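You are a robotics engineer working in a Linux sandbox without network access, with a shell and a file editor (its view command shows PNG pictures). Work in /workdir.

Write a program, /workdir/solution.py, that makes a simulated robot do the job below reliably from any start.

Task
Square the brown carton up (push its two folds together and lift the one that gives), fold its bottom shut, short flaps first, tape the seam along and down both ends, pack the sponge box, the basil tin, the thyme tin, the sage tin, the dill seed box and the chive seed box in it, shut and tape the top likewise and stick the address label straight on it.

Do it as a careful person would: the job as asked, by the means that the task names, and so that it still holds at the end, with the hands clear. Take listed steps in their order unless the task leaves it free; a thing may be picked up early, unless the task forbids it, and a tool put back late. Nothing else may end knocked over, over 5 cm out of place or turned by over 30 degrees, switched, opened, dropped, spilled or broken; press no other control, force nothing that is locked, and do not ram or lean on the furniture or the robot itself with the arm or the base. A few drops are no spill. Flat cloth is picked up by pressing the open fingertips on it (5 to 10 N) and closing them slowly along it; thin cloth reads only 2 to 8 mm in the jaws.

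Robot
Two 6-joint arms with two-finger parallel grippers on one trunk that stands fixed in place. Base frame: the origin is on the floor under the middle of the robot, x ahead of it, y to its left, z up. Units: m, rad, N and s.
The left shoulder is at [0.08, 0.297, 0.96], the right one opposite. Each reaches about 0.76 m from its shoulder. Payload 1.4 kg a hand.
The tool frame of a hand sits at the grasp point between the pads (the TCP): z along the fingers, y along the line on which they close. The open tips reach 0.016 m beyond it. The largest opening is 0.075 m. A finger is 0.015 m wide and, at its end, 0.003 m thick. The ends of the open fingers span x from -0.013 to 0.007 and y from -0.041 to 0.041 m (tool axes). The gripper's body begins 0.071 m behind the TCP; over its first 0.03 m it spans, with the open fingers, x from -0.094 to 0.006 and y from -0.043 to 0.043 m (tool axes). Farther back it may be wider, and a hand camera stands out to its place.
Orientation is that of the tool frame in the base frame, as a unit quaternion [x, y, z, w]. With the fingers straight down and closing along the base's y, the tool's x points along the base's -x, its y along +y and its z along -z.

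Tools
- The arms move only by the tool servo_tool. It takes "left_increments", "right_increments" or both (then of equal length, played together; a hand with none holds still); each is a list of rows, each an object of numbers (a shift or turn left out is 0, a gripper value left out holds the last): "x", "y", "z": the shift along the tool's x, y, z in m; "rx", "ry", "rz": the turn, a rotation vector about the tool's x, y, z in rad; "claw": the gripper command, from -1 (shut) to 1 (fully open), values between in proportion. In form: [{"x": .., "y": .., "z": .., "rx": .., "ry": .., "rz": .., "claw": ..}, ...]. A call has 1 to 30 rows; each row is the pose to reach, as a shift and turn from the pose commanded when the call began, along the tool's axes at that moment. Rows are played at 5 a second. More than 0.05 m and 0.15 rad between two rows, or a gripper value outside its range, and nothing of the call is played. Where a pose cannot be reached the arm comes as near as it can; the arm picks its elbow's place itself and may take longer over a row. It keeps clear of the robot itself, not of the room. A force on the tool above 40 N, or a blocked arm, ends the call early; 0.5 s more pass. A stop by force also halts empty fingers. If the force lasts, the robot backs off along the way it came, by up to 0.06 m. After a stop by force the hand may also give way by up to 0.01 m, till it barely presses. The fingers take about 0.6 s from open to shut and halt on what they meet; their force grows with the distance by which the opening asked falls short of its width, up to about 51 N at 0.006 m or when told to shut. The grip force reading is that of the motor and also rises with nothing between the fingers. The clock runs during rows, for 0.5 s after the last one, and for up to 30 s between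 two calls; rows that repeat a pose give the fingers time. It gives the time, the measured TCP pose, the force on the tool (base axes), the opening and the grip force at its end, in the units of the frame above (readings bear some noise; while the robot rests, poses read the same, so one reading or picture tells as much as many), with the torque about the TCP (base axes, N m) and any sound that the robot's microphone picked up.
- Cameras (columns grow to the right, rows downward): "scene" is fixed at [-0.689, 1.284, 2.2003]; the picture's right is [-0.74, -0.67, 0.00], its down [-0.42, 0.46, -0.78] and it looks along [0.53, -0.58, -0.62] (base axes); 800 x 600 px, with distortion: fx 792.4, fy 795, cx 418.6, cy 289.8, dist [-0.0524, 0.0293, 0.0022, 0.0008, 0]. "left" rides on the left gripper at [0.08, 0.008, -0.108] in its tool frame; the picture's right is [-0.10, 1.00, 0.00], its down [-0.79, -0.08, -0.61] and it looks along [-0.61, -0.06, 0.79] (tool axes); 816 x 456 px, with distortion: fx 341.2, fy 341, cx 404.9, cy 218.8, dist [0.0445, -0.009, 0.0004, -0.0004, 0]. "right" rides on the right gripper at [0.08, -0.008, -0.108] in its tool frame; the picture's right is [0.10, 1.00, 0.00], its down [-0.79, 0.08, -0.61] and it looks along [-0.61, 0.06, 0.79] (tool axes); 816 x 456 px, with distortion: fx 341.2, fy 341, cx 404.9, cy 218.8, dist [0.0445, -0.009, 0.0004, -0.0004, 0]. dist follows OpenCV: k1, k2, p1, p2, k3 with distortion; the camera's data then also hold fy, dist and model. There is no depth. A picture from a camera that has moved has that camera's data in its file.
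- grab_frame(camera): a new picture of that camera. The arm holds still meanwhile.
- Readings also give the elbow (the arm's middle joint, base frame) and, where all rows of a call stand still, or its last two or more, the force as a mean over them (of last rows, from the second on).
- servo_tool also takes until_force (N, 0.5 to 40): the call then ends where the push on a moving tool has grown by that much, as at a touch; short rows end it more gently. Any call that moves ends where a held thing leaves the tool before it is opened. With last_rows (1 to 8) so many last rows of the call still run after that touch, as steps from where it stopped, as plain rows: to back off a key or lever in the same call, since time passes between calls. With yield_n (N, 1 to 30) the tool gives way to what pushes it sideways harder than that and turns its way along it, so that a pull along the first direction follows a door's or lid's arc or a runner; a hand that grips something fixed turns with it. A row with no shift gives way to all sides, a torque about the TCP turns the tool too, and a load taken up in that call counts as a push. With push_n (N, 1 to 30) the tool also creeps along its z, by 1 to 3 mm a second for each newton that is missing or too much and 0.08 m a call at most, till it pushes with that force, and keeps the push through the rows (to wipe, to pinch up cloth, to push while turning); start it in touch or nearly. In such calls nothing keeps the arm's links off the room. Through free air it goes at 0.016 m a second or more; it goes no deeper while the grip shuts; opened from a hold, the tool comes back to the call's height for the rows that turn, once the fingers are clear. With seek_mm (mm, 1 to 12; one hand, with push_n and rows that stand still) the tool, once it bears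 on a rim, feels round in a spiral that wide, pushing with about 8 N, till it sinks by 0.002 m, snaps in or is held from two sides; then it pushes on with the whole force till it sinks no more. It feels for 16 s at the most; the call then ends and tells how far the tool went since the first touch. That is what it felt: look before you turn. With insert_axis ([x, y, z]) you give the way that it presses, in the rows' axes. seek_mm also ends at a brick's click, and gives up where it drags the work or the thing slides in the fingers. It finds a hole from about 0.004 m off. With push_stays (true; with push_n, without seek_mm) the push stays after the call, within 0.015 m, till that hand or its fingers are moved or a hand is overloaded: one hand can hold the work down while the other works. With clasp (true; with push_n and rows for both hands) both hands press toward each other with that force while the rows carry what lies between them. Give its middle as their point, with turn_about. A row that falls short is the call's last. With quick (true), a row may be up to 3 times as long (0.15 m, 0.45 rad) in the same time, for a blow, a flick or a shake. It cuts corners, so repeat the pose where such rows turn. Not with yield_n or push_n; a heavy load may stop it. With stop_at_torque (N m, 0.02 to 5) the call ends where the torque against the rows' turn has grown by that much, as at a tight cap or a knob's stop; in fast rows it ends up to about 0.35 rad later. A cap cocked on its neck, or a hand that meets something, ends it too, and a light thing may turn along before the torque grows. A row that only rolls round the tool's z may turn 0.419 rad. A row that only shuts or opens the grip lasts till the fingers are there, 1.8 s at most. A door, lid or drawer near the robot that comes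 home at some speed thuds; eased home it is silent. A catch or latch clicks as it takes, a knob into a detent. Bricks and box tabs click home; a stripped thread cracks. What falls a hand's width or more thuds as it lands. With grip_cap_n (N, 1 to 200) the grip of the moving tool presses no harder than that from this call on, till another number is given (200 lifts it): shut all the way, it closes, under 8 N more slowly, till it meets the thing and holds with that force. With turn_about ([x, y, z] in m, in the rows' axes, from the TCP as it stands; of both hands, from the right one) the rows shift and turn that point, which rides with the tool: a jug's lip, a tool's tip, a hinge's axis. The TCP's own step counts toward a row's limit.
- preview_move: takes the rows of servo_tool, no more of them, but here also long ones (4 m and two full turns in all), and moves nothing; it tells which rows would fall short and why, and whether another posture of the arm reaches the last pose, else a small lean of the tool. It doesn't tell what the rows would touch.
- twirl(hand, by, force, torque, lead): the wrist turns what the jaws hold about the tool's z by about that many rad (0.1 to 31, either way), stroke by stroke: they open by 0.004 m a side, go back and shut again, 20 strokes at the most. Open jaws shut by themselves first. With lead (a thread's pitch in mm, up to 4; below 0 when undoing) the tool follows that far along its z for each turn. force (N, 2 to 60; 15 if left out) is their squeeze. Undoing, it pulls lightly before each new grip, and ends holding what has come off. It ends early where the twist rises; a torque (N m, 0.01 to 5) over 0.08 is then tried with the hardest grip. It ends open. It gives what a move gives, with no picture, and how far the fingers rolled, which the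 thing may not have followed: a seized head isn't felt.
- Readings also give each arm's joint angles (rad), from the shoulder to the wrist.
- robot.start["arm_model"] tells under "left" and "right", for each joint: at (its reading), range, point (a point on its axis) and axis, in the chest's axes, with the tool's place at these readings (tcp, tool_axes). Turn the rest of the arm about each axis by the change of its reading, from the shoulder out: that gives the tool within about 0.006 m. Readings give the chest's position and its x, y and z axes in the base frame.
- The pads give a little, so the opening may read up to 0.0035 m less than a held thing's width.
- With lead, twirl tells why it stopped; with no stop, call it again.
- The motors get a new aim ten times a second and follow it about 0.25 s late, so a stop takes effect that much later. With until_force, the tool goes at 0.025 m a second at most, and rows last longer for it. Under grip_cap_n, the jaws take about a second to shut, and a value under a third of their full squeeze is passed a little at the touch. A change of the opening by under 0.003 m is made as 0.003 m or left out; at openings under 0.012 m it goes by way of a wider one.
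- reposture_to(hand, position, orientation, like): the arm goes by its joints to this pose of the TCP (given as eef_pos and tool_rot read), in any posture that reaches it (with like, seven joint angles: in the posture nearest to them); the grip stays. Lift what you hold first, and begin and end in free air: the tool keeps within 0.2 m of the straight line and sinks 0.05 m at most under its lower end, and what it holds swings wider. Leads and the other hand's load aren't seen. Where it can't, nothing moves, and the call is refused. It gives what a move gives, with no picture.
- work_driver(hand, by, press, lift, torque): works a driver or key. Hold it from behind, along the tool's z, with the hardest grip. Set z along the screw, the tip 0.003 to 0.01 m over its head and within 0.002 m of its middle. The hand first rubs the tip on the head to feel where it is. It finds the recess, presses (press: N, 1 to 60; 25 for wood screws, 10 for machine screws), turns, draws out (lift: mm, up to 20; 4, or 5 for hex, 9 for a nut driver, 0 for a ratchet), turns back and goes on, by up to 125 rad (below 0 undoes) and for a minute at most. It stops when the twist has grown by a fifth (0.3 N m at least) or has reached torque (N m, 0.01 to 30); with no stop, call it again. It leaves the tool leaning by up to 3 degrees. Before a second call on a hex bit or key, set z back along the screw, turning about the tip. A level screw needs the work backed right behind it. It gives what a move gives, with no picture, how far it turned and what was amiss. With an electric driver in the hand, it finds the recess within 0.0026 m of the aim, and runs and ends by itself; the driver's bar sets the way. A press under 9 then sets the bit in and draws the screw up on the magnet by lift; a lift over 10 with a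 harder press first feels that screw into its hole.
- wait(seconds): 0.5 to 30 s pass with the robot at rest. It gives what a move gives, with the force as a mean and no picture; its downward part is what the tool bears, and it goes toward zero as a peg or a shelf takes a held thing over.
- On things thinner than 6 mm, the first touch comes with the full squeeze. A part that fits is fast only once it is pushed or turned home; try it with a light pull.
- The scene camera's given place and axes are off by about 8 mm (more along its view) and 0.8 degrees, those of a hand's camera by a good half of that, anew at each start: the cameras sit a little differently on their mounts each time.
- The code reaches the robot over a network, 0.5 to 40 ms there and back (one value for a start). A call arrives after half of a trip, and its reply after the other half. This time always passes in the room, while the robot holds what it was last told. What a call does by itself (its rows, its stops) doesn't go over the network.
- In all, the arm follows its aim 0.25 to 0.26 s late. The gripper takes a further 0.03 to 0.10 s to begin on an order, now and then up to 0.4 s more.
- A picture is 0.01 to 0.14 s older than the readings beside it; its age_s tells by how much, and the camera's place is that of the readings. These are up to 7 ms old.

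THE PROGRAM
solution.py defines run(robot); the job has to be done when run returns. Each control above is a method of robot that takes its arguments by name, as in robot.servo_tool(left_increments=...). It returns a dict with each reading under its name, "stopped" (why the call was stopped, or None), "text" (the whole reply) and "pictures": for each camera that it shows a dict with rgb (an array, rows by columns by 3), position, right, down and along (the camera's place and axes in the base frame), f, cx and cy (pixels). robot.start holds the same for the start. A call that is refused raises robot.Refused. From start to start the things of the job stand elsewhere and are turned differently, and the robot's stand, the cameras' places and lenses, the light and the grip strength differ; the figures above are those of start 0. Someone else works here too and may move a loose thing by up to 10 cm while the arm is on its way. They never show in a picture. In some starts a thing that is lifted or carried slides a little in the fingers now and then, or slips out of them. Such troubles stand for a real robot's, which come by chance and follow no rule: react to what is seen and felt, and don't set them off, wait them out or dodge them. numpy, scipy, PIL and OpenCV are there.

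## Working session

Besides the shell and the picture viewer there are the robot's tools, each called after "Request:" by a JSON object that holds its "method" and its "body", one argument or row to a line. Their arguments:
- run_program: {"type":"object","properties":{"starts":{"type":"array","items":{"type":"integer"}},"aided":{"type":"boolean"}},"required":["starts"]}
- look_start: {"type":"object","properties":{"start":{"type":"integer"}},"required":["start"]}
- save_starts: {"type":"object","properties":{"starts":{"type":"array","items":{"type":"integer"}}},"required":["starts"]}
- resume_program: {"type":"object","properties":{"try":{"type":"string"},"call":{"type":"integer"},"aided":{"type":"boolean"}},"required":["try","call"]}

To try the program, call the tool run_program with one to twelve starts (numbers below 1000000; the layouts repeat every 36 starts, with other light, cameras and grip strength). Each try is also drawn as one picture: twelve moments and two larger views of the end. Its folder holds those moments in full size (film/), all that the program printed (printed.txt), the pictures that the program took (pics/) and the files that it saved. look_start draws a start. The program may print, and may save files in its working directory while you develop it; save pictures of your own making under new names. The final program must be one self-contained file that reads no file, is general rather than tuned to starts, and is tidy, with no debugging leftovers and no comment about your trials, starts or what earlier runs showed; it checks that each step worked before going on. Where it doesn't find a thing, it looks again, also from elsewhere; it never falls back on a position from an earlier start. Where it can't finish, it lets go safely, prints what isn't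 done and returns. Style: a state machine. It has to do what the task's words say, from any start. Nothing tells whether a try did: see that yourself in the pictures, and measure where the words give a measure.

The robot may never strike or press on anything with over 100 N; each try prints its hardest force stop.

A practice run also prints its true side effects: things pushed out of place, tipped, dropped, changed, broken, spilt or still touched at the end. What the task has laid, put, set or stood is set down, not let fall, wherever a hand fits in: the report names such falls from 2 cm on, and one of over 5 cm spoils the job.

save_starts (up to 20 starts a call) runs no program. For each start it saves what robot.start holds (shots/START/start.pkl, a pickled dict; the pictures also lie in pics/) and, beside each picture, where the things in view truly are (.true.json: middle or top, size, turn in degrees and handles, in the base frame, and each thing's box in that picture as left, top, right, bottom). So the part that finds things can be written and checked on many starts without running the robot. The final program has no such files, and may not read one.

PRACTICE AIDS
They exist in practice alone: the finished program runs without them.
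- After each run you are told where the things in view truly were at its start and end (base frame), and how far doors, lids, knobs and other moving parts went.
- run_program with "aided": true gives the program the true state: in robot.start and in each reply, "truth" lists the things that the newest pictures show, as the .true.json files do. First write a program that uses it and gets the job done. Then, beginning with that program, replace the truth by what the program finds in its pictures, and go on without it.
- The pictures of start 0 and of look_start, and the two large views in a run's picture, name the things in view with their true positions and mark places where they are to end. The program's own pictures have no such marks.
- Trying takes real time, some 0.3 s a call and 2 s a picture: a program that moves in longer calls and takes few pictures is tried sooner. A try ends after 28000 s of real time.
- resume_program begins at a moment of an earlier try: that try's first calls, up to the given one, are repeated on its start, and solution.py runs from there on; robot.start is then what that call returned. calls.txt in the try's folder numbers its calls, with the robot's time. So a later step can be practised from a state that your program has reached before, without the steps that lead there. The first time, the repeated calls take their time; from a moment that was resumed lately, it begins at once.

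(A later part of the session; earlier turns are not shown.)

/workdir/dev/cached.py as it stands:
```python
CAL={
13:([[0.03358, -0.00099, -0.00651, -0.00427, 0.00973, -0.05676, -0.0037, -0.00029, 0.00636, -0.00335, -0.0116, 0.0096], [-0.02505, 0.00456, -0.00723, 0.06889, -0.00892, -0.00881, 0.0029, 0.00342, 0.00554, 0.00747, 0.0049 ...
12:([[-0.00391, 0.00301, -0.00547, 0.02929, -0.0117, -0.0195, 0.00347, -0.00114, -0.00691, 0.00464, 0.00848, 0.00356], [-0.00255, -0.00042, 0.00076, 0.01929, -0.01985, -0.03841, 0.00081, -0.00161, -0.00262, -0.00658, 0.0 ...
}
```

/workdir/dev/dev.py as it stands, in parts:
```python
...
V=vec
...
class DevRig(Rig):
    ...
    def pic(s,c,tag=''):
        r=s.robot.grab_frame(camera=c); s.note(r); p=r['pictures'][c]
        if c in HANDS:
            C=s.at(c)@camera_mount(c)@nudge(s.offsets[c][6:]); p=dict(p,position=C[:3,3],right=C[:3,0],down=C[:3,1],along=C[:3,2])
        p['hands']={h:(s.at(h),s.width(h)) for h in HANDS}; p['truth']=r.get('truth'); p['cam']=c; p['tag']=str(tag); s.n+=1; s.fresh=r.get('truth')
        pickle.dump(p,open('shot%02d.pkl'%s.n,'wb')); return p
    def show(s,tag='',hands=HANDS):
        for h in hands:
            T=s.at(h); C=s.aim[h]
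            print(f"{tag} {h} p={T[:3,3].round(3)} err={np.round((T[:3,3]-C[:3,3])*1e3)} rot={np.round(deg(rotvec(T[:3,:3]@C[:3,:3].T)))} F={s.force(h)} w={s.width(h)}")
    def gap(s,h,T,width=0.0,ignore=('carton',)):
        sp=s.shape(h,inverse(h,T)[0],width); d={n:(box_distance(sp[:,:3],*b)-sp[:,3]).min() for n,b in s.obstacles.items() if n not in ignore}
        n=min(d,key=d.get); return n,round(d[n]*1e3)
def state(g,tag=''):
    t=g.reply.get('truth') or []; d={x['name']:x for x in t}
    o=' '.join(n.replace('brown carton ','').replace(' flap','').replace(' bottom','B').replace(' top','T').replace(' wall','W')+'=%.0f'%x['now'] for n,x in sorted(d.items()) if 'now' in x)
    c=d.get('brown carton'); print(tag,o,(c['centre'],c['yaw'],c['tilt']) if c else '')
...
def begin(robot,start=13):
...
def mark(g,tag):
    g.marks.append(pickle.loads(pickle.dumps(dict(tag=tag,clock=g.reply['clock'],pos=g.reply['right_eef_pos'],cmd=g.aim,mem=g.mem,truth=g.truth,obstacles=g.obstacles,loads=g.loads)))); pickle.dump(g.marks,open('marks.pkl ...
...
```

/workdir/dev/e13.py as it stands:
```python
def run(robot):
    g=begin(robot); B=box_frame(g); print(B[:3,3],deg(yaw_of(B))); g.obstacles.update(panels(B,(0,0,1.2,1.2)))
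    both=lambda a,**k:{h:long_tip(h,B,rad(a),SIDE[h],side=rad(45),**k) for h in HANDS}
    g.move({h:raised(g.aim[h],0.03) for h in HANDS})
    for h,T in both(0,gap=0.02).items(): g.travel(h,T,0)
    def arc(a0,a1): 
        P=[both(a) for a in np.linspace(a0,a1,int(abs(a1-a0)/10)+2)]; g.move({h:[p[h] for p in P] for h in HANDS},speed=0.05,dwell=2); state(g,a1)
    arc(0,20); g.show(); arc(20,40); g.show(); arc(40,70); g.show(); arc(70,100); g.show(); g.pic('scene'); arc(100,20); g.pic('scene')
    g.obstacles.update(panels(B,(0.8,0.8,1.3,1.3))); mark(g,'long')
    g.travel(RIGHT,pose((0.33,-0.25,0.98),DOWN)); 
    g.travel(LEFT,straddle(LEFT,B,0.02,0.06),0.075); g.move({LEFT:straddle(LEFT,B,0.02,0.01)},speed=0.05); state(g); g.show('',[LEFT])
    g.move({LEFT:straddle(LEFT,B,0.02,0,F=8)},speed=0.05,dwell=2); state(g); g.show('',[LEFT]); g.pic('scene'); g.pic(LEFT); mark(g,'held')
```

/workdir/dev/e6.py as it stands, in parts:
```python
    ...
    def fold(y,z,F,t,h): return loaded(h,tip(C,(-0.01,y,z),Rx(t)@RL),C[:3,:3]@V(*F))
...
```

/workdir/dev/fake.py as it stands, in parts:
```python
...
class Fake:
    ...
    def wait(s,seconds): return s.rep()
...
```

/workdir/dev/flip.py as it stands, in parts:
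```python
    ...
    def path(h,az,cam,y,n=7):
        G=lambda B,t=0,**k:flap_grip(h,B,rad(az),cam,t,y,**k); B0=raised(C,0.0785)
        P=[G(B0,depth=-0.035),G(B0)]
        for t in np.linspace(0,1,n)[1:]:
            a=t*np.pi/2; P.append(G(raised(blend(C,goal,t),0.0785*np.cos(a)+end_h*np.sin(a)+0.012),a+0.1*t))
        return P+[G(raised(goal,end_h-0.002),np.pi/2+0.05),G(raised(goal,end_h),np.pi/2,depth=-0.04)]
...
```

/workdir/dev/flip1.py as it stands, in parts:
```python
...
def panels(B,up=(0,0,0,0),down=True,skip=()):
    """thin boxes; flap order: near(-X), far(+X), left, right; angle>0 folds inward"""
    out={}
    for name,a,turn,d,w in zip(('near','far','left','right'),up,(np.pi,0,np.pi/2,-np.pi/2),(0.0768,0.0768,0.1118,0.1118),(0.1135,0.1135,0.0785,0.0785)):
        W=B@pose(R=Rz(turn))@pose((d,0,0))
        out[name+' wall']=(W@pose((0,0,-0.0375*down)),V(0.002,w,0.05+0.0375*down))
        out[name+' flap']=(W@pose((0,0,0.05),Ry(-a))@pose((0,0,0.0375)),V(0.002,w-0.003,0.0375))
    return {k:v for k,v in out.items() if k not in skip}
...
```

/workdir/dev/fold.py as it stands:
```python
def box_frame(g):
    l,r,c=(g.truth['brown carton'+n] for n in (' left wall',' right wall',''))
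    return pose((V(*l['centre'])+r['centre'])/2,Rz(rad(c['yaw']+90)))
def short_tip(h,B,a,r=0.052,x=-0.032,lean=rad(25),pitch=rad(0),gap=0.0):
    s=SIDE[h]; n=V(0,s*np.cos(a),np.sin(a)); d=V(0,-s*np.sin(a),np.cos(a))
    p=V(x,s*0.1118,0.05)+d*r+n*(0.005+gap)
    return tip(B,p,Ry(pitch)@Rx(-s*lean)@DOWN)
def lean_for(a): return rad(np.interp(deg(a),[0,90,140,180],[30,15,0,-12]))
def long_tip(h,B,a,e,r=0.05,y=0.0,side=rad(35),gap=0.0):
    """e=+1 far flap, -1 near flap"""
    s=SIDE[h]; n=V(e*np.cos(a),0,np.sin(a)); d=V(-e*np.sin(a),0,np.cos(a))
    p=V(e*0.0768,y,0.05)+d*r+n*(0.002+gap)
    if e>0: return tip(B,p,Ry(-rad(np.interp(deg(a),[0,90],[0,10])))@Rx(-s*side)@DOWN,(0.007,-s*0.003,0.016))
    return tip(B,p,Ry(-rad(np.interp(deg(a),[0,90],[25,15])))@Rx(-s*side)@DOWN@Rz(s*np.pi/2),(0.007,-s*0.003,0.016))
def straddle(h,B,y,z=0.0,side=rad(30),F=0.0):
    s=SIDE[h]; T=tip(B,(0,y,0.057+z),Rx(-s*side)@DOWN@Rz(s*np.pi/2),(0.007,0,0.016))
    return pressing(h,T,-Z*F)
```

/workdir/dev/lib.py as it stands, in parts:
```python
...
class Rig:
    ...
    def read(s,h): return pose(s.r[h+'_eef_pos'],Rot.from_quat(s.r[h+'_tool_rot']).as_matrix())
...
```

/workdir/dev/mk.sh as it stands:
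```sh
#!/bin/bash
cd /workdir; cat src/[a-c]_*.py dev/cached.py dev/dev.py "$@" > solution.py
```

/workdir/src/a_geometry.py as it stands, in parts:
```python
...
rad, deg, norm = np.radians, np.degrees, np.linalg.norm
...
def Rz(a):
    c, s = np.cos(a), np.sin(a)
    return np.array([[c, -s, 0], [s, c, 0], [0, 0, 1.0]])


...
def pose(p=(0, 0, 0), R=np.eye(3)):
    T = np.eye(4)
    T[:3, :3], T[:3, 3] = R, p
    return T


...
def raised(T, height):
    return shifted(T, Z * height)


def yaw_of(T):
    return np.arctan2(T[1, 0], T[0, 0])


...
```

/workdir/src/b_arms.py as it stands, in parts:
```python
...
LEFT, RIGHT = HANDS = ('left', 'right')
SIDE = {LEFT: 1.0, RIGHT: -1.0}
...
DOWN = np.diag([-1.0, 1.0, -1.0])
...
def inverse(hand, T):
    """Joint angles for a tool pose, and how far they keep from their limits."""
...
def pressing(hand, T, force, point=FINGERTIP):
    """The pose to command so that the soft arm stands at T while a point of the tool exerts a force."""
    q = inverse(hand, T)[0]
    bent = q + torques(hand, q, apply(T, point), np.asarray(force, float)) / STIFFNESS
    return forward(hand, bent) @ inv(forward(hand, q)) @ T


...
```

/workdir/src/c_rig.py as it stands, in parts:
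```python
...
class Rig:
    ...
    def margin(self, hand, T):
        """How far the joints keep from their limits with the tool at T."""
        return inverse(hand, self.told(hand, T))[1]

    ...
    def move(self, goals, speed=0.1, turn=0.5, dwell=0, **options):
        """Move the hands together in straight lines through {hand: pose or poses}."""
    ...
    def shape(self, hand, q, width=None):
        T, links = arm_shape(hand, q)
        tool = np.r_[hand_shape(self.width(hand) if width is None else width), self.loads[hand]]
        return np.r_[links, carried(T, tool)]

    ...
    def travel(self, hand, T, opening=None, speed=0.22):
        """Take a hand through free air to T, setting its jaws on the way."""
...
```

Request:
{"method": "resume_program", "body": {
  "try": "041_start13",
  "call": 51,
  "aided": true
}}

```text
start 13: the program ran to its end; ended at 136 s after 16 calls; force stops 1, the hardest at 48 N; side effects: carton left bottom is still touched; carton back bottom is still touched; picture: runs/042_start13/film.png
truly, at the start (base frame, m): brown carton middle [0.397, 0.074, 0.742], turned -80.0 degrees; sponge box middle [0.458, 0.271, 0.77], turned 175.0 degrees; brown carton inside top [0.353, 0.067, 0.818], turned -80.0 degrees; basil tin middle [0.385, 0.453, 0.765], turned 164.0 degrees; thyme tin middle [0.373, 0.366, 0.765], turned 172.0 degrees; sage tin middle [0.361, 0.279, 0.765], turned -180.0 degrees; dill seed box middle [0.482, 0.442, 0.761], turned 169.0 degrees; chive seed box middle [0.471, 0.36, 0.761], turned 172.0 degrees; address label middle [0.402, -0.449, 0.824], turned -90.0 degrees; brown carton front bottom flap middle [0.309, 0.059, 0.742], turned to 0.0 degrees (shut 90.0, open 0.0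); brown carton left bottom flap middle [0.307, 0.094, 0.748], turned to 0.0 degrees (shut 90.0, open 0.0); brown carton back bottom flap middle [0.334, -0.089, 0.751], turned to 0.0 degrees (shut 90.0, open 0.0); goods board middle [0.423, 0.359, 0.744], turned 172.0 degrees; brown carton left wall middle [0.391, 0.109, 0.748], turned to 2.0 degrees (shut 90.0, open 0.0); brown carton back wall middle [0.422, -0.074, 0.751], turned to 178.0 degrees (shut 90.0, open 0.0); brown carton left top flap middle [0.474, 0.123, 0.748], turned to 0.0 degrees (shut 90.0, open 0.0)
truly, at the end (base frame, m): brown carton middle [0.322, -0.081, 0.867], turned -60.0 degrees; sponge box middle [0.458, 0.272, 0.77], turned 175.0 degrees; brown carton inside top [0.389, -0.043, 0.911], turned -60.0 degrees; basil tin middle [0.385, 0.453, 0.765], turned 164.0 degrees; sage tin middle [0.362, 0.279, 0.765], turned -180.0 degrees; dill seed box middle [0.482, 0.442, 0.761], turned 170.0 degrees; chive seed box middle [0.471, 0.361, 0.761], turned 172.0 degrees; address label middle [0.402, -0.449, 0.824], turned -90.0 degrees; brown carton back bottom flap middle [0.458, -0.01, 0.955], turned to 0.1 degrees (shut 90.0, open 0.0); brown carton left bottom flap middle [0.352, 0.018, 0.921], turned to 78.6 degrees (shut 90.0, open 0.0); brown carton back wall middle [0.458, -0.01, 0.866], turned to 92.3 degrees (shut 90.0, open 0.0); brown carton left wall middle [0.335, 0.052, 0.866], turned to 87.7 degrees (shut 90.0, open 0.0); brown carton right bottom flap middle [0.428, -0.11, 0.924], turned to 73.7 degrees (shut 90.0, open 0.0); brown carton front bottom flap middle [0.322, -0.081, 0.955], turned to 0.3 degrees (shut 90.0, open 0.0); brown carton back top flap middle [0.456, -0.012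, 0.778], turned to 4.4 degrees (shut 90.0, open 0.0); brown carton right wall middle [0.445, -0.143, 0.866], turned to 87.7 degrees (shut 90.0, open 0.0)
truly, parts that move: brown carton front bottom flap turns from 90 (shut) to 0 (open) degrees: 0 at the start, -2.2 to 8.1 on the way, 0.3 at the end; brown carton left bottom flap turns from 90 (shut) to 0 (open) degrees: 0 at the start, 0 to 132.2 on the way, 78.6 at the end; brown carton back bottom flap turns from 90 (shut) to 0 (open) degrees: 0 at the start, -1.7 to 9.3 on the way, 0.1 at the end; brown carton left wall turns from 90 (shut) to 0 (open) degrees: 2 at the start, 2 to 89.7 on the way, 87.7 at the end; brown carton back wall turns from 90 (shut) to 0 (open) degrees: 178 at the start, 90.3 to 178 on the way, 92.3 at the end; brown carton left top flap turns from 90 (shut) to 0 (open) degrees: 0 at the start, 0 to 0 on the way, 0 at the end; brown carton right bottom flap turns from 90 (shut) to 0 (open) degrees: -0 at the start, -0 to 138.6 on the way, 73.7 at the end; brown carton right wall turns from 90 (shut) to 0 (open) degrees: 81.9 at the start, 81.9 to 89.7 on the way, 87.7 at the end
 resumed 041 short
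[ 0.4325 -0.0035  0.866 ] 12.0
20 backB=8 backW=91 frontB=6 leftB=70 leftW=89 rightB=74 rightW=89 ([0.369, -0.018, 0.866], -78.0, 90)
 left p=[0.507 0.026 0.973] err=[11.  2.  0.] rot=[ 0. -3.  0.] F=[9.9 0.8 2.9] w=0.0
 right p=[ 0.359 -0.026  0.975] err=[-11.  -2.  -5.] rot=[-0.  3.  0.] F=[-7.4 -2.2 -1. ] w=0.0
40 backB=9 backW=90 frontB=8 leftB=71 leftW=90 rightB=74 rightW=90 ([0.371, -0.018, 0.866], -78.0, 90)
 left p=[0.51  0.025 0.973] err=[29.  5.  8.] rot=[ 0. -8.  2.] F=[12.5  6.2  6.9] w=0.0
 right p=[ 0.364 -0.023  0.969] err=[-22.  -3.  -3.] rot=[-0.  6.  0.] F=[-14.5  -7.1   8.8] w=0.0
70 backB=9 backW=90 frontB=8 leftB=71 leftW=90 rightB=74 rightW=90 ([0.382, -0.016, 0.866], -77.0, 90)
 left p=[0.523 0.026 0.973] err=[58.  9. 28.] rot=[ -0. -16.   4.] F=[14.1 13.3 13.9] w=0.0
 right p=[ 0.371 -0.018  0.959] err=[-31.  -2.   8.] rot=[1. 8. 1.] F=[-18.5 -11.7  21.4] w=0.0
  STOP 118.5 stopped in row 5 (right hand): the force on the tool passed its limit at 48 N (the readings are from after the stop); the commanded pose is now the measured one []
100 backB=4 backW=92 frontB=3 leftB=71 leftW=88 rightB=74 rightW=88 ([0.399, -0.021, 0.866], -73.0, 90)
 left p=[0.551 0.028 0.983] err=[0. 0. 0.] rot=[0. 0. 0.] F=[1.3 2.3 4.2] w=0.0
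 right p=[ 0.373 -0.014  0.956] err=[0. 0. 0.] rot=[0. 0. 0.] F=[-2.5 -2.2  1.8] w=0.0
20 backB=9 backW=90 frontB=6 frontT=2 leftB=71 leftW=90 rightB=75 rightW=90 ([0.363, -0.037, 0.873], -73.0, 93)
MARK long 123.6
 backB=0 backT=4 backW=92 frontB=0 leftB=72 leftW=88 rightB=74 ([0.322, -0.082, 0.866], -61.0, 90)
 left p=[0.409 0.021 0.948] err=[-19.   3.  -2.] rot=[ 0.  5. -1.] F=[ 3.6 -1.9  2.1] w=0.075
 backB=0 backT=4 backW=92 frontB=0 leftB=79 leftW=88 rightB=74 ([0.322, -0.081, 0.867], -60.0, 90)
 left p=[0.405 0.026 0.938] err=[-14.  -3.   8.] rot=[-2.  3. -1.] F=[ 3.9 -1.5 13.2] w=0.075
MARK held 136.4
```

```bash
cd /workdir
python - <<'EOF'
s=open('/workdir/dev/fold.py').read()
s=s.replace("[0,90,150],[30,15,0]","[0,90,140,180],[30,15,0,-12]")
open('/workdir/dev/fold.py','w').write(s)
EOF
cat > dev/e12.py <<'EOF'
def run(robot):
    g=begin(robot); B=box_frame(g); print(B[:3,3],deg(yaw_of(B))); g.obstacles.pop('carton',None); g.obstacles.update(panels(B))
    def both(a,F=0,**k):
        return {h:pressing(h,short_tip(h,B,rad(a),lean=lean_for(rad(a)),r=np.interp(a,[90,170],[0.052,0.044]),**k),B[:3,:3]@V(0,-SIDE[h]*np.cos(rad(a)),-np.sin(rad(a)))*F) for h in HANDS}
    for a in (150,165,180):
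        P=both(a); s=[g.shape(h,inverse(h,P[h])[0],0) for h in HANDS]
        print(a,[(g.gap(h,T,0,('left flap','right flap')),round(g.margin(h,T),2)) for h,T in P.items()],(cdist(s[0][:,:3],s[1][:,:3])-s[0][:,3:]-s[1][:,3]).min())
    def arc(a0,a1,F=0): 
        P=[both(a,F) for a in np.linspace(a0,a1,int(abs(a1-a0)/10)+2)]; g.move({h:[p[h] for p in P] for h in HANDS},speed=0.05,dwell=2); state(g,a1)
    arc(50,150,3); arc(150,60); arc(60,150,3); robot.wait(seconds=5); arc(150,60); arc(60,165,3); g.show(); arc(165,60); arc(60,178,5); g.show(); arc(178,60); mark(g,'short')
EOF
dev/mk.sh dev/flip1.py dev/fold.py dev/e12.py; python dev/fake.py 041_start13 short 2>&1 | cut -c1-160 | head -5
```

```text
 resumed 041 short
[ 0.4325 -0.0035  0.866 ] 12.0
150 [(('far flap', 11), np.float64(0.27)), (('far flap', 11), np.float64(0.32))] 0.010167714982393758
165 [(('left wall', 4), np.float64(0.22)), (('right wall', 4), np.float64(0.31))] 0.003362265594915176
180 [(('left wall', -2), np.float64(0.16)), (('right wall', -2), np.float64(0.29))] -0.0020322007707679057
```

```bash
cd /workdir; cat > /tmp/t1.py <<'EOF'
import sys,os; sys.path.insert(0,'/workdir/dev'); sys.path.insert(0,'/workdir')
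from fake import *; from solution import *
r=Fake('041_start13','short'); g=begin(r); B=box_frame(g); g.obstacles.update(panels(B))
for yaw in (0,12):
  B=pose(B[:3,3],Rz(rad(yaw)))
  for lean in (0,-6,-12):
    for pl,pr in ((0,0),(-10,0),(0,-10),(-10,-10)):
        P={h:short_tip(h,B,rad(170),lean=rad(lean),r=0.044,pitch=rad(p),x=-0.032-0.001*p*0.5) for h,p in zip(HANDS,(pl,pr))}; s=[g.shape(h,inverse(h,P[h])[0],0) for h in HANDS]
        D=cdist(s[0][:,:3],s[1][:,:3])-s[0][:,3:]-s[1][:,3]; i,j=np.unravel_index(D.argmin(),D.shape)
        print(yaw,lean,pl,pr,round(D.min(),3),i,j,[g.gap(h,T,0,('left flap','right flap','left wall','right wall')) for h,T in P.items()])
EOF
python /tmp/t1.py
```

```text
 resumed 041 short
0 0 0 0 0.062 13 13 [('far flap', -2), ('near flap', 10)]
0 0 -10 0 0.064 13 13 [('far flap', -2), ('near flap', 10)]
0 0 0 -10 0.064 13 13 [('far flap', -2), ('near flap', 0)]
0 0 -10 -10 0.059 13 13 [('far flap', -2), ('near flap', 0)]
0 -6 0 0 0.019 13 13 [('far flap', -1), ('near flap', 9)]
0 -6 -10 0 0.023 13 13 [('near flap', -2), ('near flap', 9)]
0 -6 0 -10 0.023 13 13 [('far flap', -1), ('near flap', 2)]
0 -6 -10 -10 0.015 13 13 [('near flap', -2), ('near flap', 2)]
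0 -12 0 0 -0.023 13 13 [('far flap', -2), ('near flap', 7)]
0 -12 -10 0 -0.015 13 13 [('near flap', -3), ('near flap', 7)]
0 -12 0 -10 -0.016 13 13 [('far flap', -2), ('near flap', -1)]
0 -12 -10 -10 -0.027 13 13 [('near flap', -3), ('near flap', -1)]
12 0 0 0 0.064 13 13 [('near flap', 10), ('near flap', 10)]
12 0 -10 0 0.069 13 13 [('near flap', 3), ('near flap', 10)]
12 0 0 -10 0.064 13 13 [('near flap', 10), ('near flap', 3)]
12 0 -10 -10 0.061 13 13 [('near flap', 3), ('near flap', 3)]
12 -6 0 0 0.022 13 13 [('near flap', 9), ('near flap', 9)]
12 -6 -10 0 0.029 13 12 [('near flap', 2), ('near flap', 9)]
12 -6 0 -10 0.022 13 13 [('near flap', 9), ('near flap', 2)]
12 -6 -10 -10 0.019 13 13 [('near flap', 2), ('near flap', 2)]
12 -12 0 0 -0.018 13 13 [('near flap', 7), ('near flap', 7)]
12 -12 -10 0 -0.011 13 12 [('near flap', 0), ('near flap', 7)]
12 -12 0 -10 -0.017 13 13 [('near flap', 7), ('near flap', 0)]
12 -12 -10 -10 -0.021 13 13 [('near flap', 0), ('near flap', 0)]
```

```bash
cd /workdir; sed -i 's/\[0,90,140,180\],\[30,15,0,-12\]/[0,90,140,160],[30,15,0,-4]/' dev/fold.py; sed -i 's/arc(60,178,5); g.show(); arc(178,60)/arc(60,170,7); g.show(); arc(170,60)/' dev/e12.py; dev/mk.sh dev/flip1.py dev/fold.py dev/e12.py; python dev/fake.py 041_start13 short 2>&1 | cut -c1-160 | head -5
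```

```text
 resumed 041 short
[ 0.4325 -0.0035  0.866 ] 12.0
150 [(('far flap', 11), np.float64(0.29)), (('far flap', 11), np.float64(0.33))] 0.01705950077473435
165 [(('left wall', 1), np.float64(0.29)), (('right wall', 1), np.float64(0.34))] 0.02724793013658864
180 [(('left wall', -1), np.float64(0.32)), (('right wall', -1), np.float64(0.36))] 0.05224986897096088
```

Request:
{"method": "resume_program", "body": {
  "try": "041_start13",
  "call": 51,
  "aided": true
}}

```text
start 13: the program ran to its end; ended at 133 s after 9 calls; force stops 0; side effects: none; picture: runs/043_start13/film.png
truly, at the start (base frame, m): brown carton middle [0.397, 0.074, 0.742], turned -80.0 degrees; sponge box middle [0.458, 0.271, 0.77], turned 175.0 degrees; brown carton inside top [0.353, 0.067, 0.818], turned -80.0 degrees; basil tin middle [0.385, 0.453, 0.765], turned 164.0 degrees; thyme tin middle [0.373, 0.366, 0.765], turned 172.0 degrees; sage tin middle [0.361, 0.279, 0.765], turned -180.0 degrees; dill seed box middle [0.482, 0.442, 0.761], turned 169.0 degrees; chive seed box middle [0.471, 0.36, 0.761], turned 172.0 degrees; address label middle [0.402, -0.449, 0.824], turned -90.0 degrees; brown carton front bottom flap middle [0.309, 0.059, 0.742], turned to 0.0 degrees (shut 90.0, open 0.0); brown carton left bottom flap middle [0.307, 0.094, 0.748], turned to 0.0 degrees (shut 90.0, open 0.0); brown carton back bottom flap middle [0.334, -0.089, 0.751], turned to 0.0 degrees (shut 90.0, open 0.0); goods board middle [0.423, 0.359, 0.744], turned 172.0 degrees; brown carton left wall middle [0.391, 0.109, 0.748], turned to 2.0 degrees (shut 90.0, open 0.0); brown carton back wall middle [0.422, -0.074, 0.751], turned to 178.0 degrees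 (shut 90.0, open 0.0); brown carton left top flap middle [0.474, 0.123, 0.748], turned to 0.0 degrees (shut 90.0, open 0.0)
truly, at the end (base frame, m): brown carton middle [0.355, -0.02, 0.866], turned -77.0 degrees; sponge box middle [0.458, 0.272, 0.77], turned 175.0 degrees; brown carton inside top [0.43, -0.002, 0.911], turned -77.0 degrees; basil tin middle [0.385, 0.453, 0.765], turned 164.0 degrees; thyme tin middle [0.373, 0.366, 0.765], turned 172.0 degrees; sage tin middle [0.362, 0.279, 0.765], turned -180.0 degrees; dill seed box middle [0.482, 0.442, 0.761], turned 170.0 degrees; chive seed box middle [0.471, 0.361, 0.761], turned 172.0 degrees; address label middle [0.402, -0.449, 0.824], turned -90.0 degrees; brown carton left bottom flap middle [0.413, 0.066, 0.909], turned to 96.3 degrees (shut 90.0, open 0.0); brown carton right bottom flap middle [0.449, -0.077, 0.907], turned to 99.2 degrees (shut 90.0, open 0.0); brown carton front bottom flap middle [0.354, -0.02, 0.955], turned to -1.4 degrees (shut 90.0, open 0.0); brown carton right wall middle [0.456, -0.114, 0.866], turned to 87.5 degrees (shut 90.0, open 0.0); brown carton left wall middle [0.406, 0.104, 0.866], turned to 87.5 degrees (shut 90.0, open 0.0); brown carton back bottom flap middle [0.507, 0.009, 0.955], turned to -1.4 degrees (shut 90.0, open 0.0); brown carton back wall middle [0.506, 0.009, 0.866], turned to 92.5 degrees (shut 90.0, open 0.0)
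truly, parts that move: brown carton front bottom flap turns from 90 (shut) to 0 (open) degrees: 0 at the start, -1.5 to 0 on the way, -1.4 at the end; brown carton left bottom flap turns from 90 (shut) to 0 (open) degrees: 0 at the start, 0 to 171.2 on the way, 96.3 at the end; brown carton back bottom flap turns from 90 (shut) to 0 (open) degrees: 0 at the start, -1.5 to 0 on the way, -1.4 at the end; brown carton left wall turns from 90 (shut) to 0 (open) degrees: 2 at the start, 2 to 87.5 on the way, 87.5 at the end; brown carton back wall turns from 90 (shut) to 0 (open) degrees: 178 at the start, 92.5 to 178 on the way, 92.5 at the end; brown carton left top flap turns from 90 (shut) to 0 (open) degrees: 0 at the start, 0 to 0 on the way, -0 at the end; brown carton right bottom flap turns from 90 (shut) to 0 (open) degrees: 74 at the start, 74 to 171.4 on the way, 99.2 at the end; brown carton right wall turns from 90 (shut) to 0 (open) degrees: 87.4 at the start, 87.1 to 87.5 on the way, 87.5 at the end
 resumed 041 short
[ 0.4325 -0.0035  0.866 ] 12.0
150 [(('far flap', 11), np.float64(0.29)), (('far flap', 11), np.float64(0.33))] 0.01705950077473435
165 [(('left wall', 1), np.float64(0.29)), (('right wall', 1), np.float64(0.34))] 0.02724793013658864
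180 [(('left wall', -1), np.float64(0.32)), (('right wall', -1), np.float64(0.36))] 0.05224986897096088
150 frontB=-2 leftB=136 leftT=-0 leftW=87 rightB=145 rightT=-0 rightW=87 ([0.356, -0.016, 0.866], -78.0, 90)
60 backB=-2 backW=93 frontB=-2 leftB=76 leftW=87 rightB=80 rightW=87 ([0.356, -0.016, 0.866], -78.0, 90)
150 frontB=-2 leftB=139 leftT=-0 leftW=87 rightB=147 rightT=-0 rightW=87 ([0.356, -0.016, 0.866], -78.0, 90)
60 backB=-1 backW=93 frontB=-1 leftB=84 leftW=87 rightB=88 rightW=87 ([0.356, -0.016, 0.866], -78.0, 90)
165 frontB=-1 leftB=155 leftT=-0 leftW=87 rightB=163 rightT=-0 rightW=87 ([0.356, -0.017, 0.866], -78.0, 90)
 left p=[0.383 0.083 0.89 ] err=[  7. -12.  -0.] rot=[-3. -1.  1.] F=[ 4.8 -5.1  1.4] w=0.0
 right p=[ 0.419 -0.102  0.891] err=[-3. 11.  1.] rot=[ 3.  1. -1.] F=[-4.7  0.7  0.4] w=0.0
60 backB=-1 backW=93 frontB=-1 leftB=88 leftW=87 rightB=94 rightW=87 ([0.357, -0.017, 0.866], -78.0, 90)
170 frontB=-1 leftB=171 leftT=-0 leftW=87 rightB=171 rightT=-0 rightW=87 ([0.354, -0.019, 0.866], -77.0, 90)
 left p=[0.377 0.094 0.891] err=[ 10. -22.  -2.] rot=[-5. -3.  1.] F=[  5.5 -10.    4.7] w=0.0
 right p=[ 0.422 -0.111  0.89 ] err=[-2. 21. -1.] rot=[ 5.  0. -1.] F=[ 2.4 11.7  6.4] w=0.0
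60 backB=-1 backW=92 frontB=-1 leftB=96 leftW=88 rightB=99 rightW=88 ([0.355, -0.02, 0.866], -77.0, 90)
MARK short 132.9
```

```bash
cd /workdir; cat > dev/e12.py <<'EOF'
def run(robot):
    g=begin(robot); B=box_frame(g); print(B[:3,3],deg(yaw_of(B))); g.obstacles.pop('carton',None); g.obstacles.update(panels(B))
    def both(a,F=0,**k):
        return {h:pressing(h,short_tip(h,B,rad(a),lean=lean_for(rad(a)),r=np.interp(a,[90,170],[0.052,0.044]),**k),B[:3,:3]@V(0,-SIDE[h]*np.cos(rad(a)),-np.sin(rad(a)))*F) for h in HANDS}
    def arc(a0,a1,F=0,**k): 
        P=[both(a,F,**k) for a in np.linspace(a0,a1,int(abs(a1-a0)/10)+2)]; g.move({h:[p[h] for p in P] for h in HANDS},speed=0.06,dwell=2); state(g,a1)
    for h,T in both(0,gap=0.025).items(): g.travel(h,T,0)
    arc(0,130,3)
    for w in (5,10,30,30):
        robot.wait(seconds=w); arc(130,50); arc(50,130,3)
    arc(130,50); mark(g,'short')
    B=box_frame(g); g.obstacles.update(panels(B,(0,0,1.2,1.2)))
    def both(a,F=0,**k): return {h:pressing(h,long_tip(h,B,rad(a),SIDE[h],side=rad(45),**k),B[:3,:3]@V(-SIDE[h]*np.cos(rad(a)),0,-np.sin(rad(a)))*F) for h in HANDS}
    g.move({h:raised(g.aim[h],0.03) for h in HANDS})
    for h,T in both(0,gap=0.02).items(): g.travel(h,T,0)
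    arc(0,25,3); g.show(); arc(25,50,3); g.show()
    if g.truth['brown carton front bottom flap']['now']<20: return
    arc(50,92,4); g.show(); arc(92,25); arc(25,92,4); robot.wait(seconds=30); arc(92,25); g.pic('scene'); mark(g,'long')
EOF
dev/mk.sh dev/flip1.py dev/fold.py dev/e12.py; python dev/fake.py 040_start13 stood 2>&1 | cut -c1-160 | grep -v "backB\| p=" | head -5
```

```text
 resumed 040 stood
[ 0.4325 -0.0025  0.866 ] 11.0
MARK short 106.20000000000006
clock 121.50000000000006 cpu 0.7809970378875732
```

Request:
{"method": "resume_program", "body": {
  "try": "040_start13",
  "call": 38,
  "aided": true
}}

```text
start 13: the program ran to its end; ended at 200 s after 21 calls; force stops 0; side effects: carton back bottom is still touched; carton front bottom is still touched; picture: runs/044_start13/film.png
truly, at the start (base frame, m): brown carton middle [0.397, 0.074, 0.742], turned -80.0 degrees; sponge box middle [0.458, 0.271, 0.77], turned 175.0 degrees; brown carton inside top [0.353, 0.067, 0.818], turned -80.0 degrees; basil tin middle [0.385, 0.453, 0.765], turned 164.0 degrees; thyme tin middle [0.373, 0.366, 0.765], turned 172.0 degrees; sage tin middle [0.361, 0.279, 0.765], turned -180.0 degrees; dill seed box middle [0.482, 0.442, 0.761], turned 169.0 degrees; chive seed box middle [0.471, 0.36, 0.761], turned 172.0 degrees; address label middle [0.402, -0.449, 0.824], turned -90.0 degrees; brown carton front bottom flap middle [0.309, 0.059, 0.742], turned to 0.0 degrees (shut 90.0, open 0.0); brown carton left bottom flap middle [0.307, 0.094, 0.748], turned to 0.0 degrees (shut 90.0, open 0.0); brown carton back bottom flap middle [0.334, -0.089, 0.751], turned to 0.0 degrees (shut 90.0, open 0.0); goods board middle [0.423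, 0.359, 0.744], turned 172.0 degrees; brown carton left wall middle [0.391, 0.109, 0.748], turned to 2.0 degrees (shut 90.0, open 0.0); brown carton back wall middle [0.422, -0.074, 0.751], turned to 178.0 degrees (shut 90.0, open 0.0); brown carton left top flap middle [0.474, 0.123, 0.748], turned to 0.0 degrees (shut 90.0, open 0.0)
truly, at the end (base frame, m): brown carton middle [0.373, -0.012, 0.866], turned -80.0 degrees; sponge box middle [0.458, 0.272, 0.77], turned 175.0 degrees; brown carton inside top [0.449, 0.001, 0.911], turned -80.0 degrees; basil tin middle [0.385, 0.453, 0.765], turned 164.0 degrees; thyme tin middle [0.373, 0.366, 0.765], turned 172.0 degrees; sage tin middle [0.362, 0.279, 0.765], turned -180.0 degrees; dill seed box middle [0.482, 0.442, 0.761], turned 170.0 degrees; chive seed box middle [0.471, 0.361, 0.761], turned 172.0 degrees; address label middle [0.402, -0.449, 0.824], turned -90.0 degrees; brown carton front bottom flap middle [0.379, -0.011, 0.955], turned to 9.1 degrees (shut 90.0, open 0.0); brown carton back bottom flap middle [0.518, 0.012, 0.954], turned to 10.5 degrees (shut 90.0, open 0.0); brown carton back wall middle [0.525, 0.014, 0.866], turned to 90.3 degrees (shut 90.0, open 0.0); brown carton left bottom flap middle [0.436, 0.075, 0.924], turned to 73.0 degrees (shut 90.0, open 0.0); brown carton right bottom flap middle [0.462, -0.073, 0.922], turned to 76.1 degrees (shut 90.0, open 0.0); brown carton left wall middle [0.43, 0.111, 0.866], turned to 89.7 degrees (shut 90.0, open 0.0); brown carton right wall middle [0.468, -0.109, 0.866], turned to 89.7 degrees (shut 90.0, open 0.0)
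truly, parts that move: brown carton front bottom flap turns from 90 (shut) to 0 (open) degrees: 0 at the start, -1.5 to 9.1 on the way, 9.1 at the end; brown carton left bottom flap turns from 90 (shut) to 0 (open) degrees: 0 at the start, 0 to 120.5 on the way, 73 at the end; brown carton back bottom flap turns from 90 (shut) to 0 (open) degrees: 0 at the start, -1.5 to 10.5 on the way, 10.5 at the end; brown carton left wall turns from 90 (shut) to 0 (open) degrees: 2 at the start, 2 to 89.7 on the way, 89.7 at the end; brown carton back wall turns from 90 (shut) to 0 (open) degrees: 178 at the start, 90.3 to 178 on the way, 90.3 at the end; brown carton left top flap turns from 90 (shut) to 0 (open) degrees: 0 at the start, 0 to 0 on the way, 0 at the end; brown carton right bottom flap turns from 90 (shut) to 0 (open) degrees: -0 at the start, -0 to 126.2 on the way, 76.1 at the end; brown carton right wall turns from 90 (shut) to 0 (open) degrees: 81.9 at the start, 81.9 to 89.7 on the way, 89.7 at the end
 resumed 040 stood
[ 0.4325 -0.0025  0.866 ] 11.0
130 backB=-2 backW=93 frontB=-2 leftB=119 leftW=87 rightB=122 rightW=87 ([0.357, -0.015, 0.866], -79.0, 90)
50 backB=-2 backW=93 frontB=-2 leftB=70 leftW=87 rightB=73 rightW=87 ([0.357, -0.015, 0.866], -79.0, 90)
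130 backB=-2 backW=92 frontB=-2 leftB=120 leftW=87 rightB=124 rightW=88 ([0.357, -0.015, 0.866], -79.0, 90)
50 backB=-1 backW=93 frontB=-2 leftB=72 leftW=87 rightB=75 rightW=87 ([0.356, -0.015, 0.866], -79.0, 90)
130 backB=-1 backW=93 frontB=-2 leftB=120 leftW=87 rightB=124 rightW=87 ([0.356, -0.015, 0.866], -79.0, 90)
50 backB=-1 backW=93 frontB=-1 leftB=72 leftW=87 rightB=76 rightW=87 ([0.356, -0.015, 0.866], -79.0, 90)
130 backB=-1 backW=93 frontB=-1 leftB=119 leftW=87 rightB=125 rightW=87 ([0.356, -0.015, 0.866], -79.0, 90)
50 backB=-1 backW=93 frontB=-1 leftB=72 leftW=87 rightB=76 rightW=87 ([0.356, -0.015, 0.866], -79.0, 90)
130 backB=-1 backW=93 frontB=-1 leftB=119 leftW=87 rightB=124 rightW=87 ([0.355, -0.015, 0.866], -79.0, 90)
50 backB=-1 backW=93 frontB=-1 leftB=72 leftW=87 rightB=76 rightW=87 ([0.355, -0.015, 0.866], -79.0, 90)
MARK short 184.2
25 backB=10 backW=90 frontB=8 leftB=73 leftW=90 rightB=76 rightW=90 ([0.366, -0.013, 0.866], -80.0, 90)
 left p=[0.503 0.026 0.973] err=[23.  3.  4.] rot=[-0. -6.  2.] F=[13.3  2.5  4.2] w=0.0
 right p=[ 0.36  -0.024  0.975] err=[-23.  -2.  -5.] rot=[0. 6. 1.] F=[-11.   -3.3   1.6] w=0.0
50 backB=10 backW=90 frontB=9 leftB=73 leftW=90 rightB=76 rightW=90 ([0.373, -0.012, 0.866], -80.0, 90)
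 left p=[0.513 0.025 0.972] err=[48.  4. 19.] rot=[ -1. -13.   3.] F=[16.   9.6 13.1] w=0.0
 right p=[ 0.367 -0.021  0.967] err=[-29.   0.   4.] rot=[2. 8. 1.] F=[-16.5  -8.9  17.6] w=0.0
```

```bash
cd /workdir; python - <<'EOF'
s=open('/workdir/dev/e12.py').read()
s=s.replace("""    arc(0,130,3)
    for w in (5,10,30,30):
        robot.wait(seconds=w); arc(130,50); arc(50,130,3)
    arc(130,50); mark""","""    arc(0,150,4); robot.wait(seconds=8)
    arc(150,60); mark""").replace("robot.wait(seconds=30); arc(92,25); g.pic('scene'); mark(g,'long')","""robot.wait(seconds=8); arc(92,25); g.pic('scene'); mark(g,'long')
    B=box_frame(g); g.obstacles.update(panels(B,(0.9,0.9,1.5,1.5)))
    g.move({h:raised(g.aim[h],0.02) for h in HANDS})
    g.travel(RIGHT,pose((0.33,-0.25,0.98),DOWN)); 
    g.travel(LEFT,straddle(LEFT,B,0.02,0.06),0.075); g.move({LEFT:straddle(LEFT,B,0.02,0.01)},speed=0.05); state(g); g.show('',[LEFT])
    g.move({LEFT:straddle(LEFT,B,0.02,0,F=8)},speed=0.05,dwell=2); state(g); g.show('',[LEFT]); g.pic('scene'); g.pic(LEFT); mark(g,'held')""")
open('/workdir/dev/e12.py','w').write(s)
EOF
dev/mk.sh dev/flip1.py dev/fold.py dev/e12.py
```

```text
(no output)
```

Request:
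{"method": "resume_program", "body": {
  "try": "040_start13",
  "call": 38,
  "aided": true
}}

```text
start 13: the program ran to its end; ended at 108 s after 10 calls; force stops 0; side effects: carton back bottom is still touched; carton front bottom is still touched; picture: runs/045_start13/film.png
truly, at the start (base frame, m): brown carton middle [0.397, 0.074, 0.742], turned -80.0 degrees; sponge box middle [0.458, 0.271, 0.77], turned 175.0 degrees; brown carton inside top [0.353, 0.067, 0.818], turned -80.0 degrees; basil tin middle [0.385, 0.453, 0.765], turned 164.0 degrees; thyme tin middle [0.373, 0.366, 0.765], turned 172.0 degrees; sage tin middle [0.361, 0.279, 0.765], turned -180.0 degrees; dill seed box middle [0.482, 0.442, 0.761], turned 169.0 degrees; chive seed box middle [0.471, 0.36, 0.761], turned 172.0 degrees; address label middle [0.402, -0.449, 0.824], turned -90.0 degrees; brown carton front bottom flap middle [0.309, 0.059, 0.742], turned to 0.0 degrees (shut 90.0, open 0.0); brown carton left bottom flap middle [0.307, 0.094, 0.748], turned to 0.0 degrees (shut 90.0, open 0.0); brown carton back bottom flap middle [0.334, -0.089, 0.751], turned to 0.0 degrees (shut 90.0, open 0.0); goods board middle [0.423, 0.359, 0.744], turned 172.0 degrees; brown carton left wall middle [0.391, 0.109, 0.748], turned to 2.0 degrees (shut 90.0, open 0.0); brown carton back wall middle [0.422, -0.074, 0.751], turned to 178.0 degrees (shut 90.0, open 0.0); brown carton left top flap middle [0.474, 0.123, 0.748], turned to 0.0 degrees (shut 90.0, open 0.0)
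truly, at the end (base frame, m): brown carton middle [0.369, -0.013, 0.866], turned -79.0 degrees; sponge box middle [0.458, 0.272, 0.77], turned 175.0 degrees; brown carton inside top [0.445, 0.002, 0.911], turned -79.0 degrees; basil tin middle [0.385, 0.453, 0.765], turned 164.0 degrees; thyme tin middle [0.373, 0.366, 0.765], turned 172.0 degrees; sage tin middle [0.362, 0.279, 0.765], turned -180.0 degrees; dill seed box middle [0.482, 0.442, 0.761], turned 170.0 degrees; chive seed box middle [0.471, 0.361, 0.761], turned 172.0 degrees; address label middle [0.402, -0.449, 0.824], turned -90.0 degrees; brown carton front bottom flap middle [0.379, -0.011, 0.954], turned to 15.2 degrees (shut 90.0, open 0.0); brown carton back bottom flap middle [0.507, 0.009, 0.952], turned to 22.2 degrees (shut 90.0, open 0.0); brown carton back wall middle [0.521, 0.012, 0.866], turned to 91.8 degrees (shut 90.0, open 0.0); brown carton left bottom flap middle [0.43, 0.072, 0.916], turned to 85.8 degrees (shut 90.0, open 0.0); brown carton right bottom flap middle [0.46, -0.073, 0.912], turned to 91.1 degrees (shut 90.0, open 0.0); brown carton left wall middle [0.424, 0.109, 0.866], turned to 88.2 degrees (shut 90.0, open 0.0); brown carton right wall middle [0.466, -0.11, 0.866], turned to 88.2 degrees (shut 90.0, open 0.0)
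truly, parts that move: brown carton front bottom flap turns from 90 (shut) to 0 (open) degrees: 0 at the start, -1.5 to 15.2 on the way, 15.2 at the end; brown carton left bottom flap turns from 90 (shut) to 0 (open) degrees: 0 at the start, 0 to 142 on the way, 85.8 at the end; brown carton back bottom flap turns from 90 (shut) to 0 (open) degrees: 0 at the start, -1.5 to 22.2 on the way, 22.2 at the end; brown carton left wall turns from 90 (shut) to 0 (open) degrees: 2 at the start, 2 to 88.2 on the way, 88.2 at the end; brown carton back wall turns from 90 (shut) to 0 (open) degrees: 178 at the start, 91.8 to 178 on the way, 91.8 at the end; brown carton left top flap turns from 90 (shut) to 0 (open) degrees: 0 at the start, 0 to 0 on the way, 0 at the end; brown carton right bottom flap turns from 90 (shut) to 0 (open) degrees: -0 at the start, -0 to 151.2 on the way, 91.1 at the end; brown carton right wall turns from 90 (shut) to 0 (open) degrees: 81.9 at the start, 81.9 to 88.2 on the way, 88.2 at the end
 resumed 040 stood
[ 0.4325 -0.0025  0.866 ] 11.0
150 frontB=-2 leftB=141 leftT=0 leftW=87 rightB=151 rightT=-0 rightW=87 ([0.356, -0.015, 0.866], -78.0, 90)
60 backB=-2 backW=93 frontB=-2 leftB=85 leftW=87 rightB=91 rightW=87 ([0.356, -0.015, 0.866], -78.0, 90)
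MARK short 92.7
25 backB=13 backW=92 frontB=14 leftB=86 leftW=88 rightB=91 rightW=88 ([0.367, -0.013, 0.866], -79.0, 90)
 left p=[0.501 0.026 0.971] err=[21.  2.  2.] rot=[-0. -5.  1.] F=[4.3 4.4 0.2] w=0.0
 right p=[ 0.366 -0.022  0.976] err=[-19.   1.  -5.] rot=[1. 5. 1.] F=[-10.   -3.1   3. ] w=0.0
50 backB=22 backW=92 frontB=15 leftB=86 leftW=88 rightB=91 rightW=88 ([0.369, -0.013, 0.866], -79.0, 90)
 left p=[0.496 0.022 0.964] err=[31. -0. 10.] rot=[-1. -8.  2.] F=[10.7  2.9  5.2] w=0.0
 right p=[ 0.367 -0.019  0.962] err=[-31.   3.  -2.] rot=[2. 8. 2.] F=[-13.1  -2.7   5. ] w=0.0
```

```bash
cd /workdir; tail -1 runs/043_start13/calls.txt; python - <<'EOF'
s=open('/workdir/dev/e12.py').read()
a=s.index("    for h,T in both(0,gap=0.025)"); b=s.index("    B=box_frame(g); g.obstacles.update(panels(B,(0,0,1.2")
open('/workdir/dev/e13.py','w').write(s[:a]+s[b:])
EOF
dev/mk.sh dev/flip1.py dev/fold.py dev/e13.py
```

```text
60 132.9 s servo_tool
```

Request:
{"method": "resume_program", "body": {
  "try": "043_start13",
  "call": 60,
  "aided": true
}}

```text
start 13: the program ran to its end; ended at 182 s after 18 calls; force stops 0; side effects: carton front bottom is still touched; carton back bottom is still touched; picture: runs/046_start13/film.png
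truly, at the start (base frame, m): brown carton middle [0.397, 0.074, 0.742], turned -80.0 degrees; sponge box middle [0.458, 0.271, 0.77], turned 175.0 degrees; brown carton inside top [0.353, 0.067, 0.818], turned -80.0 degrees; basil tin middle [0.385, 0.453, 0.765], turned 164.0 degrees; thyme tin middle [0.373, 0.366, 0.765], turned 172.0 degrees; sage tin middle [0.361, 0.279, 0.765], turned -180.0 degrees; dill seed box middle [0.482, 0.442, 0.761], turned 169.0 degrees; chive seed box middle [0.471, 0.36, 0.761], turned 172.0 degrees; address label middle [0.402, -0.449, 0.824], turned -90.0 degrees; brown carton front bottom flap middle [0.309, 0.059, 0.742], turned to 0.0 degrees (shut 90.0, open 0.0); brown carton left bottom flap middle [0.307, 0.094, 0.748], turned to 0.0 degrees (shut 90.0, open 0.0); brown carton back bottom flap middle [0.334, -0.089, 0.751], turned to 0.0 degrees (shut 90.0, open 0.0); goods board middle [0.423, 0.359, 0.744], turned 172.0 degrees; brown carton left wall middle [0.391, 0.109, 0.748], turned to 2.0 degrees (shut 90.0, open 0.0); brown carton back wall middle [0.422, -0.074, 0.751], turned to 178.0 degrees (shut 90.0, open 0.0); brown carton left top flap middle [0.474, 0.123, 0.748], turned to 0.0 degrees (shut 90.0, open 0.0)
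truly, at the end (base frame, m): brown carton middle [0.31, -0.051, 0.866], turned -68.0 degrees; sponge box middle [0.458, 0.272, 0.77], turned 175.0 degrees; brown carton inside top [0.381, -0.022, 0.911], turned -68.0 degrees; basil tin middle [0.385, 0.453, 0.765], turned 164.0 degrees; thyme tin middle [0.373, 0.366, 0.765], turned 172.0 degrees; dill seed box middle [0.482, 0.442, 0.761], turned 170.0 degrees; chive seed box middle [0.471, 0.361, 0.761], turned 172.0 degrees; address label middle [0.402, -0.449, 0.824], turned -90.0 degrees; brown carton front bottom flap middle [0.345, -0.037, 0.92], turned to 85.7 degrees (shut 90.0, open 0.0); brown carton left bottom flap middle [0.354, 0.043, 0.909], turned to 96.1 degrees (shut 90.0, open 0.0); brown carton back bottom flap middle [0.455, 0.0, 0.955], turned to -0.2 degrees (shut 90.0, open 0.0); brown carton back wall middle [0.455, 0.0, 0.866], turned to 92.6 degrees (shut 90.0, open 0.0); brown carton right bottom flap middle [0.412, -0.094, 0.907], turned to 98.8 degrees (shut 90.0, open 0.0); brown carton left wall middle [0.341, 0.078, 0.866], turned to 87.4 degrees (shut 90.0, open 0.0); brown carton right wall middle [0.424, -0.129, 0.866], turned to 87.4 degrees (shut 90.0, open 0.0); brown carton back top flap middle [0.454, -0.001, 0.778], turned to 2.3 degrees (shut 90.0, open 0.0)
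truly, parts that move: brown carton front bottom flap turns from 90 (shut) to 0 (open) degrees: 0 at the start, -1.5 to 85.7 on the way, 85.7 at the end; brown carton left bottom flap turns from 90 (shut) to 0 (open) degrees: 0 at the start, 0 to 171.2 on the way, 96.1 at the end; brown carton back bottom flap turns from 90 (shut) to 0 (open) degrees: 0 at the start, -1.5 to 18.5 on the way, -0.2 at the end; brown carton left wall turns from 90 (shut) to 0 (open) degrees: 2 at the start, 2 to 87.6 on the way, 87.4 at the end; brown carton back wall turns from 90 (shut) to 0 (open) degrees: 178 at the start, 92.4 to 178 on the way, 92.6 at the end; brown carton left top flap turns from 90 (shut) to 0 (open) degrees: 0 at the start, 0 to 0 on the way, -0 at the end; brown carton right bottom flap turns from 90 (shut) to 0 (open) degrees: 74 at the start, 74 to 171.4 on the way, 98.8 at the end; brown carton right wall turns from 90 (shut) to 0 (open) degrees: 87.4 at the start, 87.1 to 87.6 on the way, 87.4 at the end
 resumed 043 short
[ 0.431 -0.005  0.866] 13.0
25 backB=11 backW=93 frontB=15 leftB=96 leftW=87 rightB=99 rightW=87 ([0.365, -0.017, 0.866], -77.0, 90)
 left p=[0.5   0.026 0.97 ] err=[21.  3.  2.] rot=[ 0. -5.  2.] F=[10.   2.4  2.9] w=0.0
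 right p=[ 0.364 -0.026  0.977] err=[-19.  -1.  -4.] rot=[0. 5. 1.] F=[-10.4  -3.8   3.1] w=0.0
50 backB=18 backW=93 frontB=41 leftB=96 leftW=87 rightB=99 rightW=87 ([0.363, -0.018, 0.866], -77.0, 90)
 left p=[0.492 0.022 0.963] err=[29.  0. 10.] rot=[-1. -8.  2.] F=[7.8 3.7 4.2] w=0.0
 right p=[ 0.378 -0.022  0.964] err=[-19.   2.   0.] rot=[2. 5. 1.] F=[-6.4 -2.7  5.3] w=0.0
92 backB=7 backW=93 frontB=67 leftB=96 leftW=87 rightB=99 rightW=87 ([0.316, -0.045, 0.866], -69.0, 90)
 left p=[0.457 0.022 0.918] err=[ 1. -1.  2.] rot=[-1.  0.  0.] F=[ 2.6 -1.   1.3] w=0.0
 right p=[ 0.401 -0.02   0.929] err=[2. 6. 5.] rot=[ 2. -1.  1.] F=[-3.8 -0.6  3. ] w=0.0
25 backB=6 backW=93 frontB=38 leftB=96 leftW=87 rightB=99 rightW=87 ([0.319, -0.044, 0.866], -69.0, 90)
92 backB=6 backT=-1 backW=93 frontB=56 leftB=96 rightB=99 rightW=87 ([0.313, -0.047, 0.866], -69.0, 89)
25 backB=6 backW=93 frontB=38 leftB=96 leftW=87 rightB=99 rightW=87 ([0.317, -0.045, 0.866], -68.0, 90)
MARK long 168.2
 backB=-0 backT=2 backW=92 frontB=71 leftB=96 leftW=88 rightB=99 rightW=88 ([0.31, -0.051, 0.866], -68.0, 90)
 left p=[ 0.384 -0.002  0.955] err=[ 3. -3.  5.] rot=[-1. -1.  0.] F=[ 2.1 -2.2  7.3] w=0.0747
 backB=-0 backT=2 backW=93 frontB=86 leftB=96 leftW=87 rightB=99 rightW=87 ([0.31, -0.051, 0.866], -68.0, 90)
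 left p=[0.38  0.002 0.938] err=[  9. -11.   9.] rot=[-3. -2.  0.] F=[-2.   1.1  4.4] w=0.0747
MARK held 181.8
```

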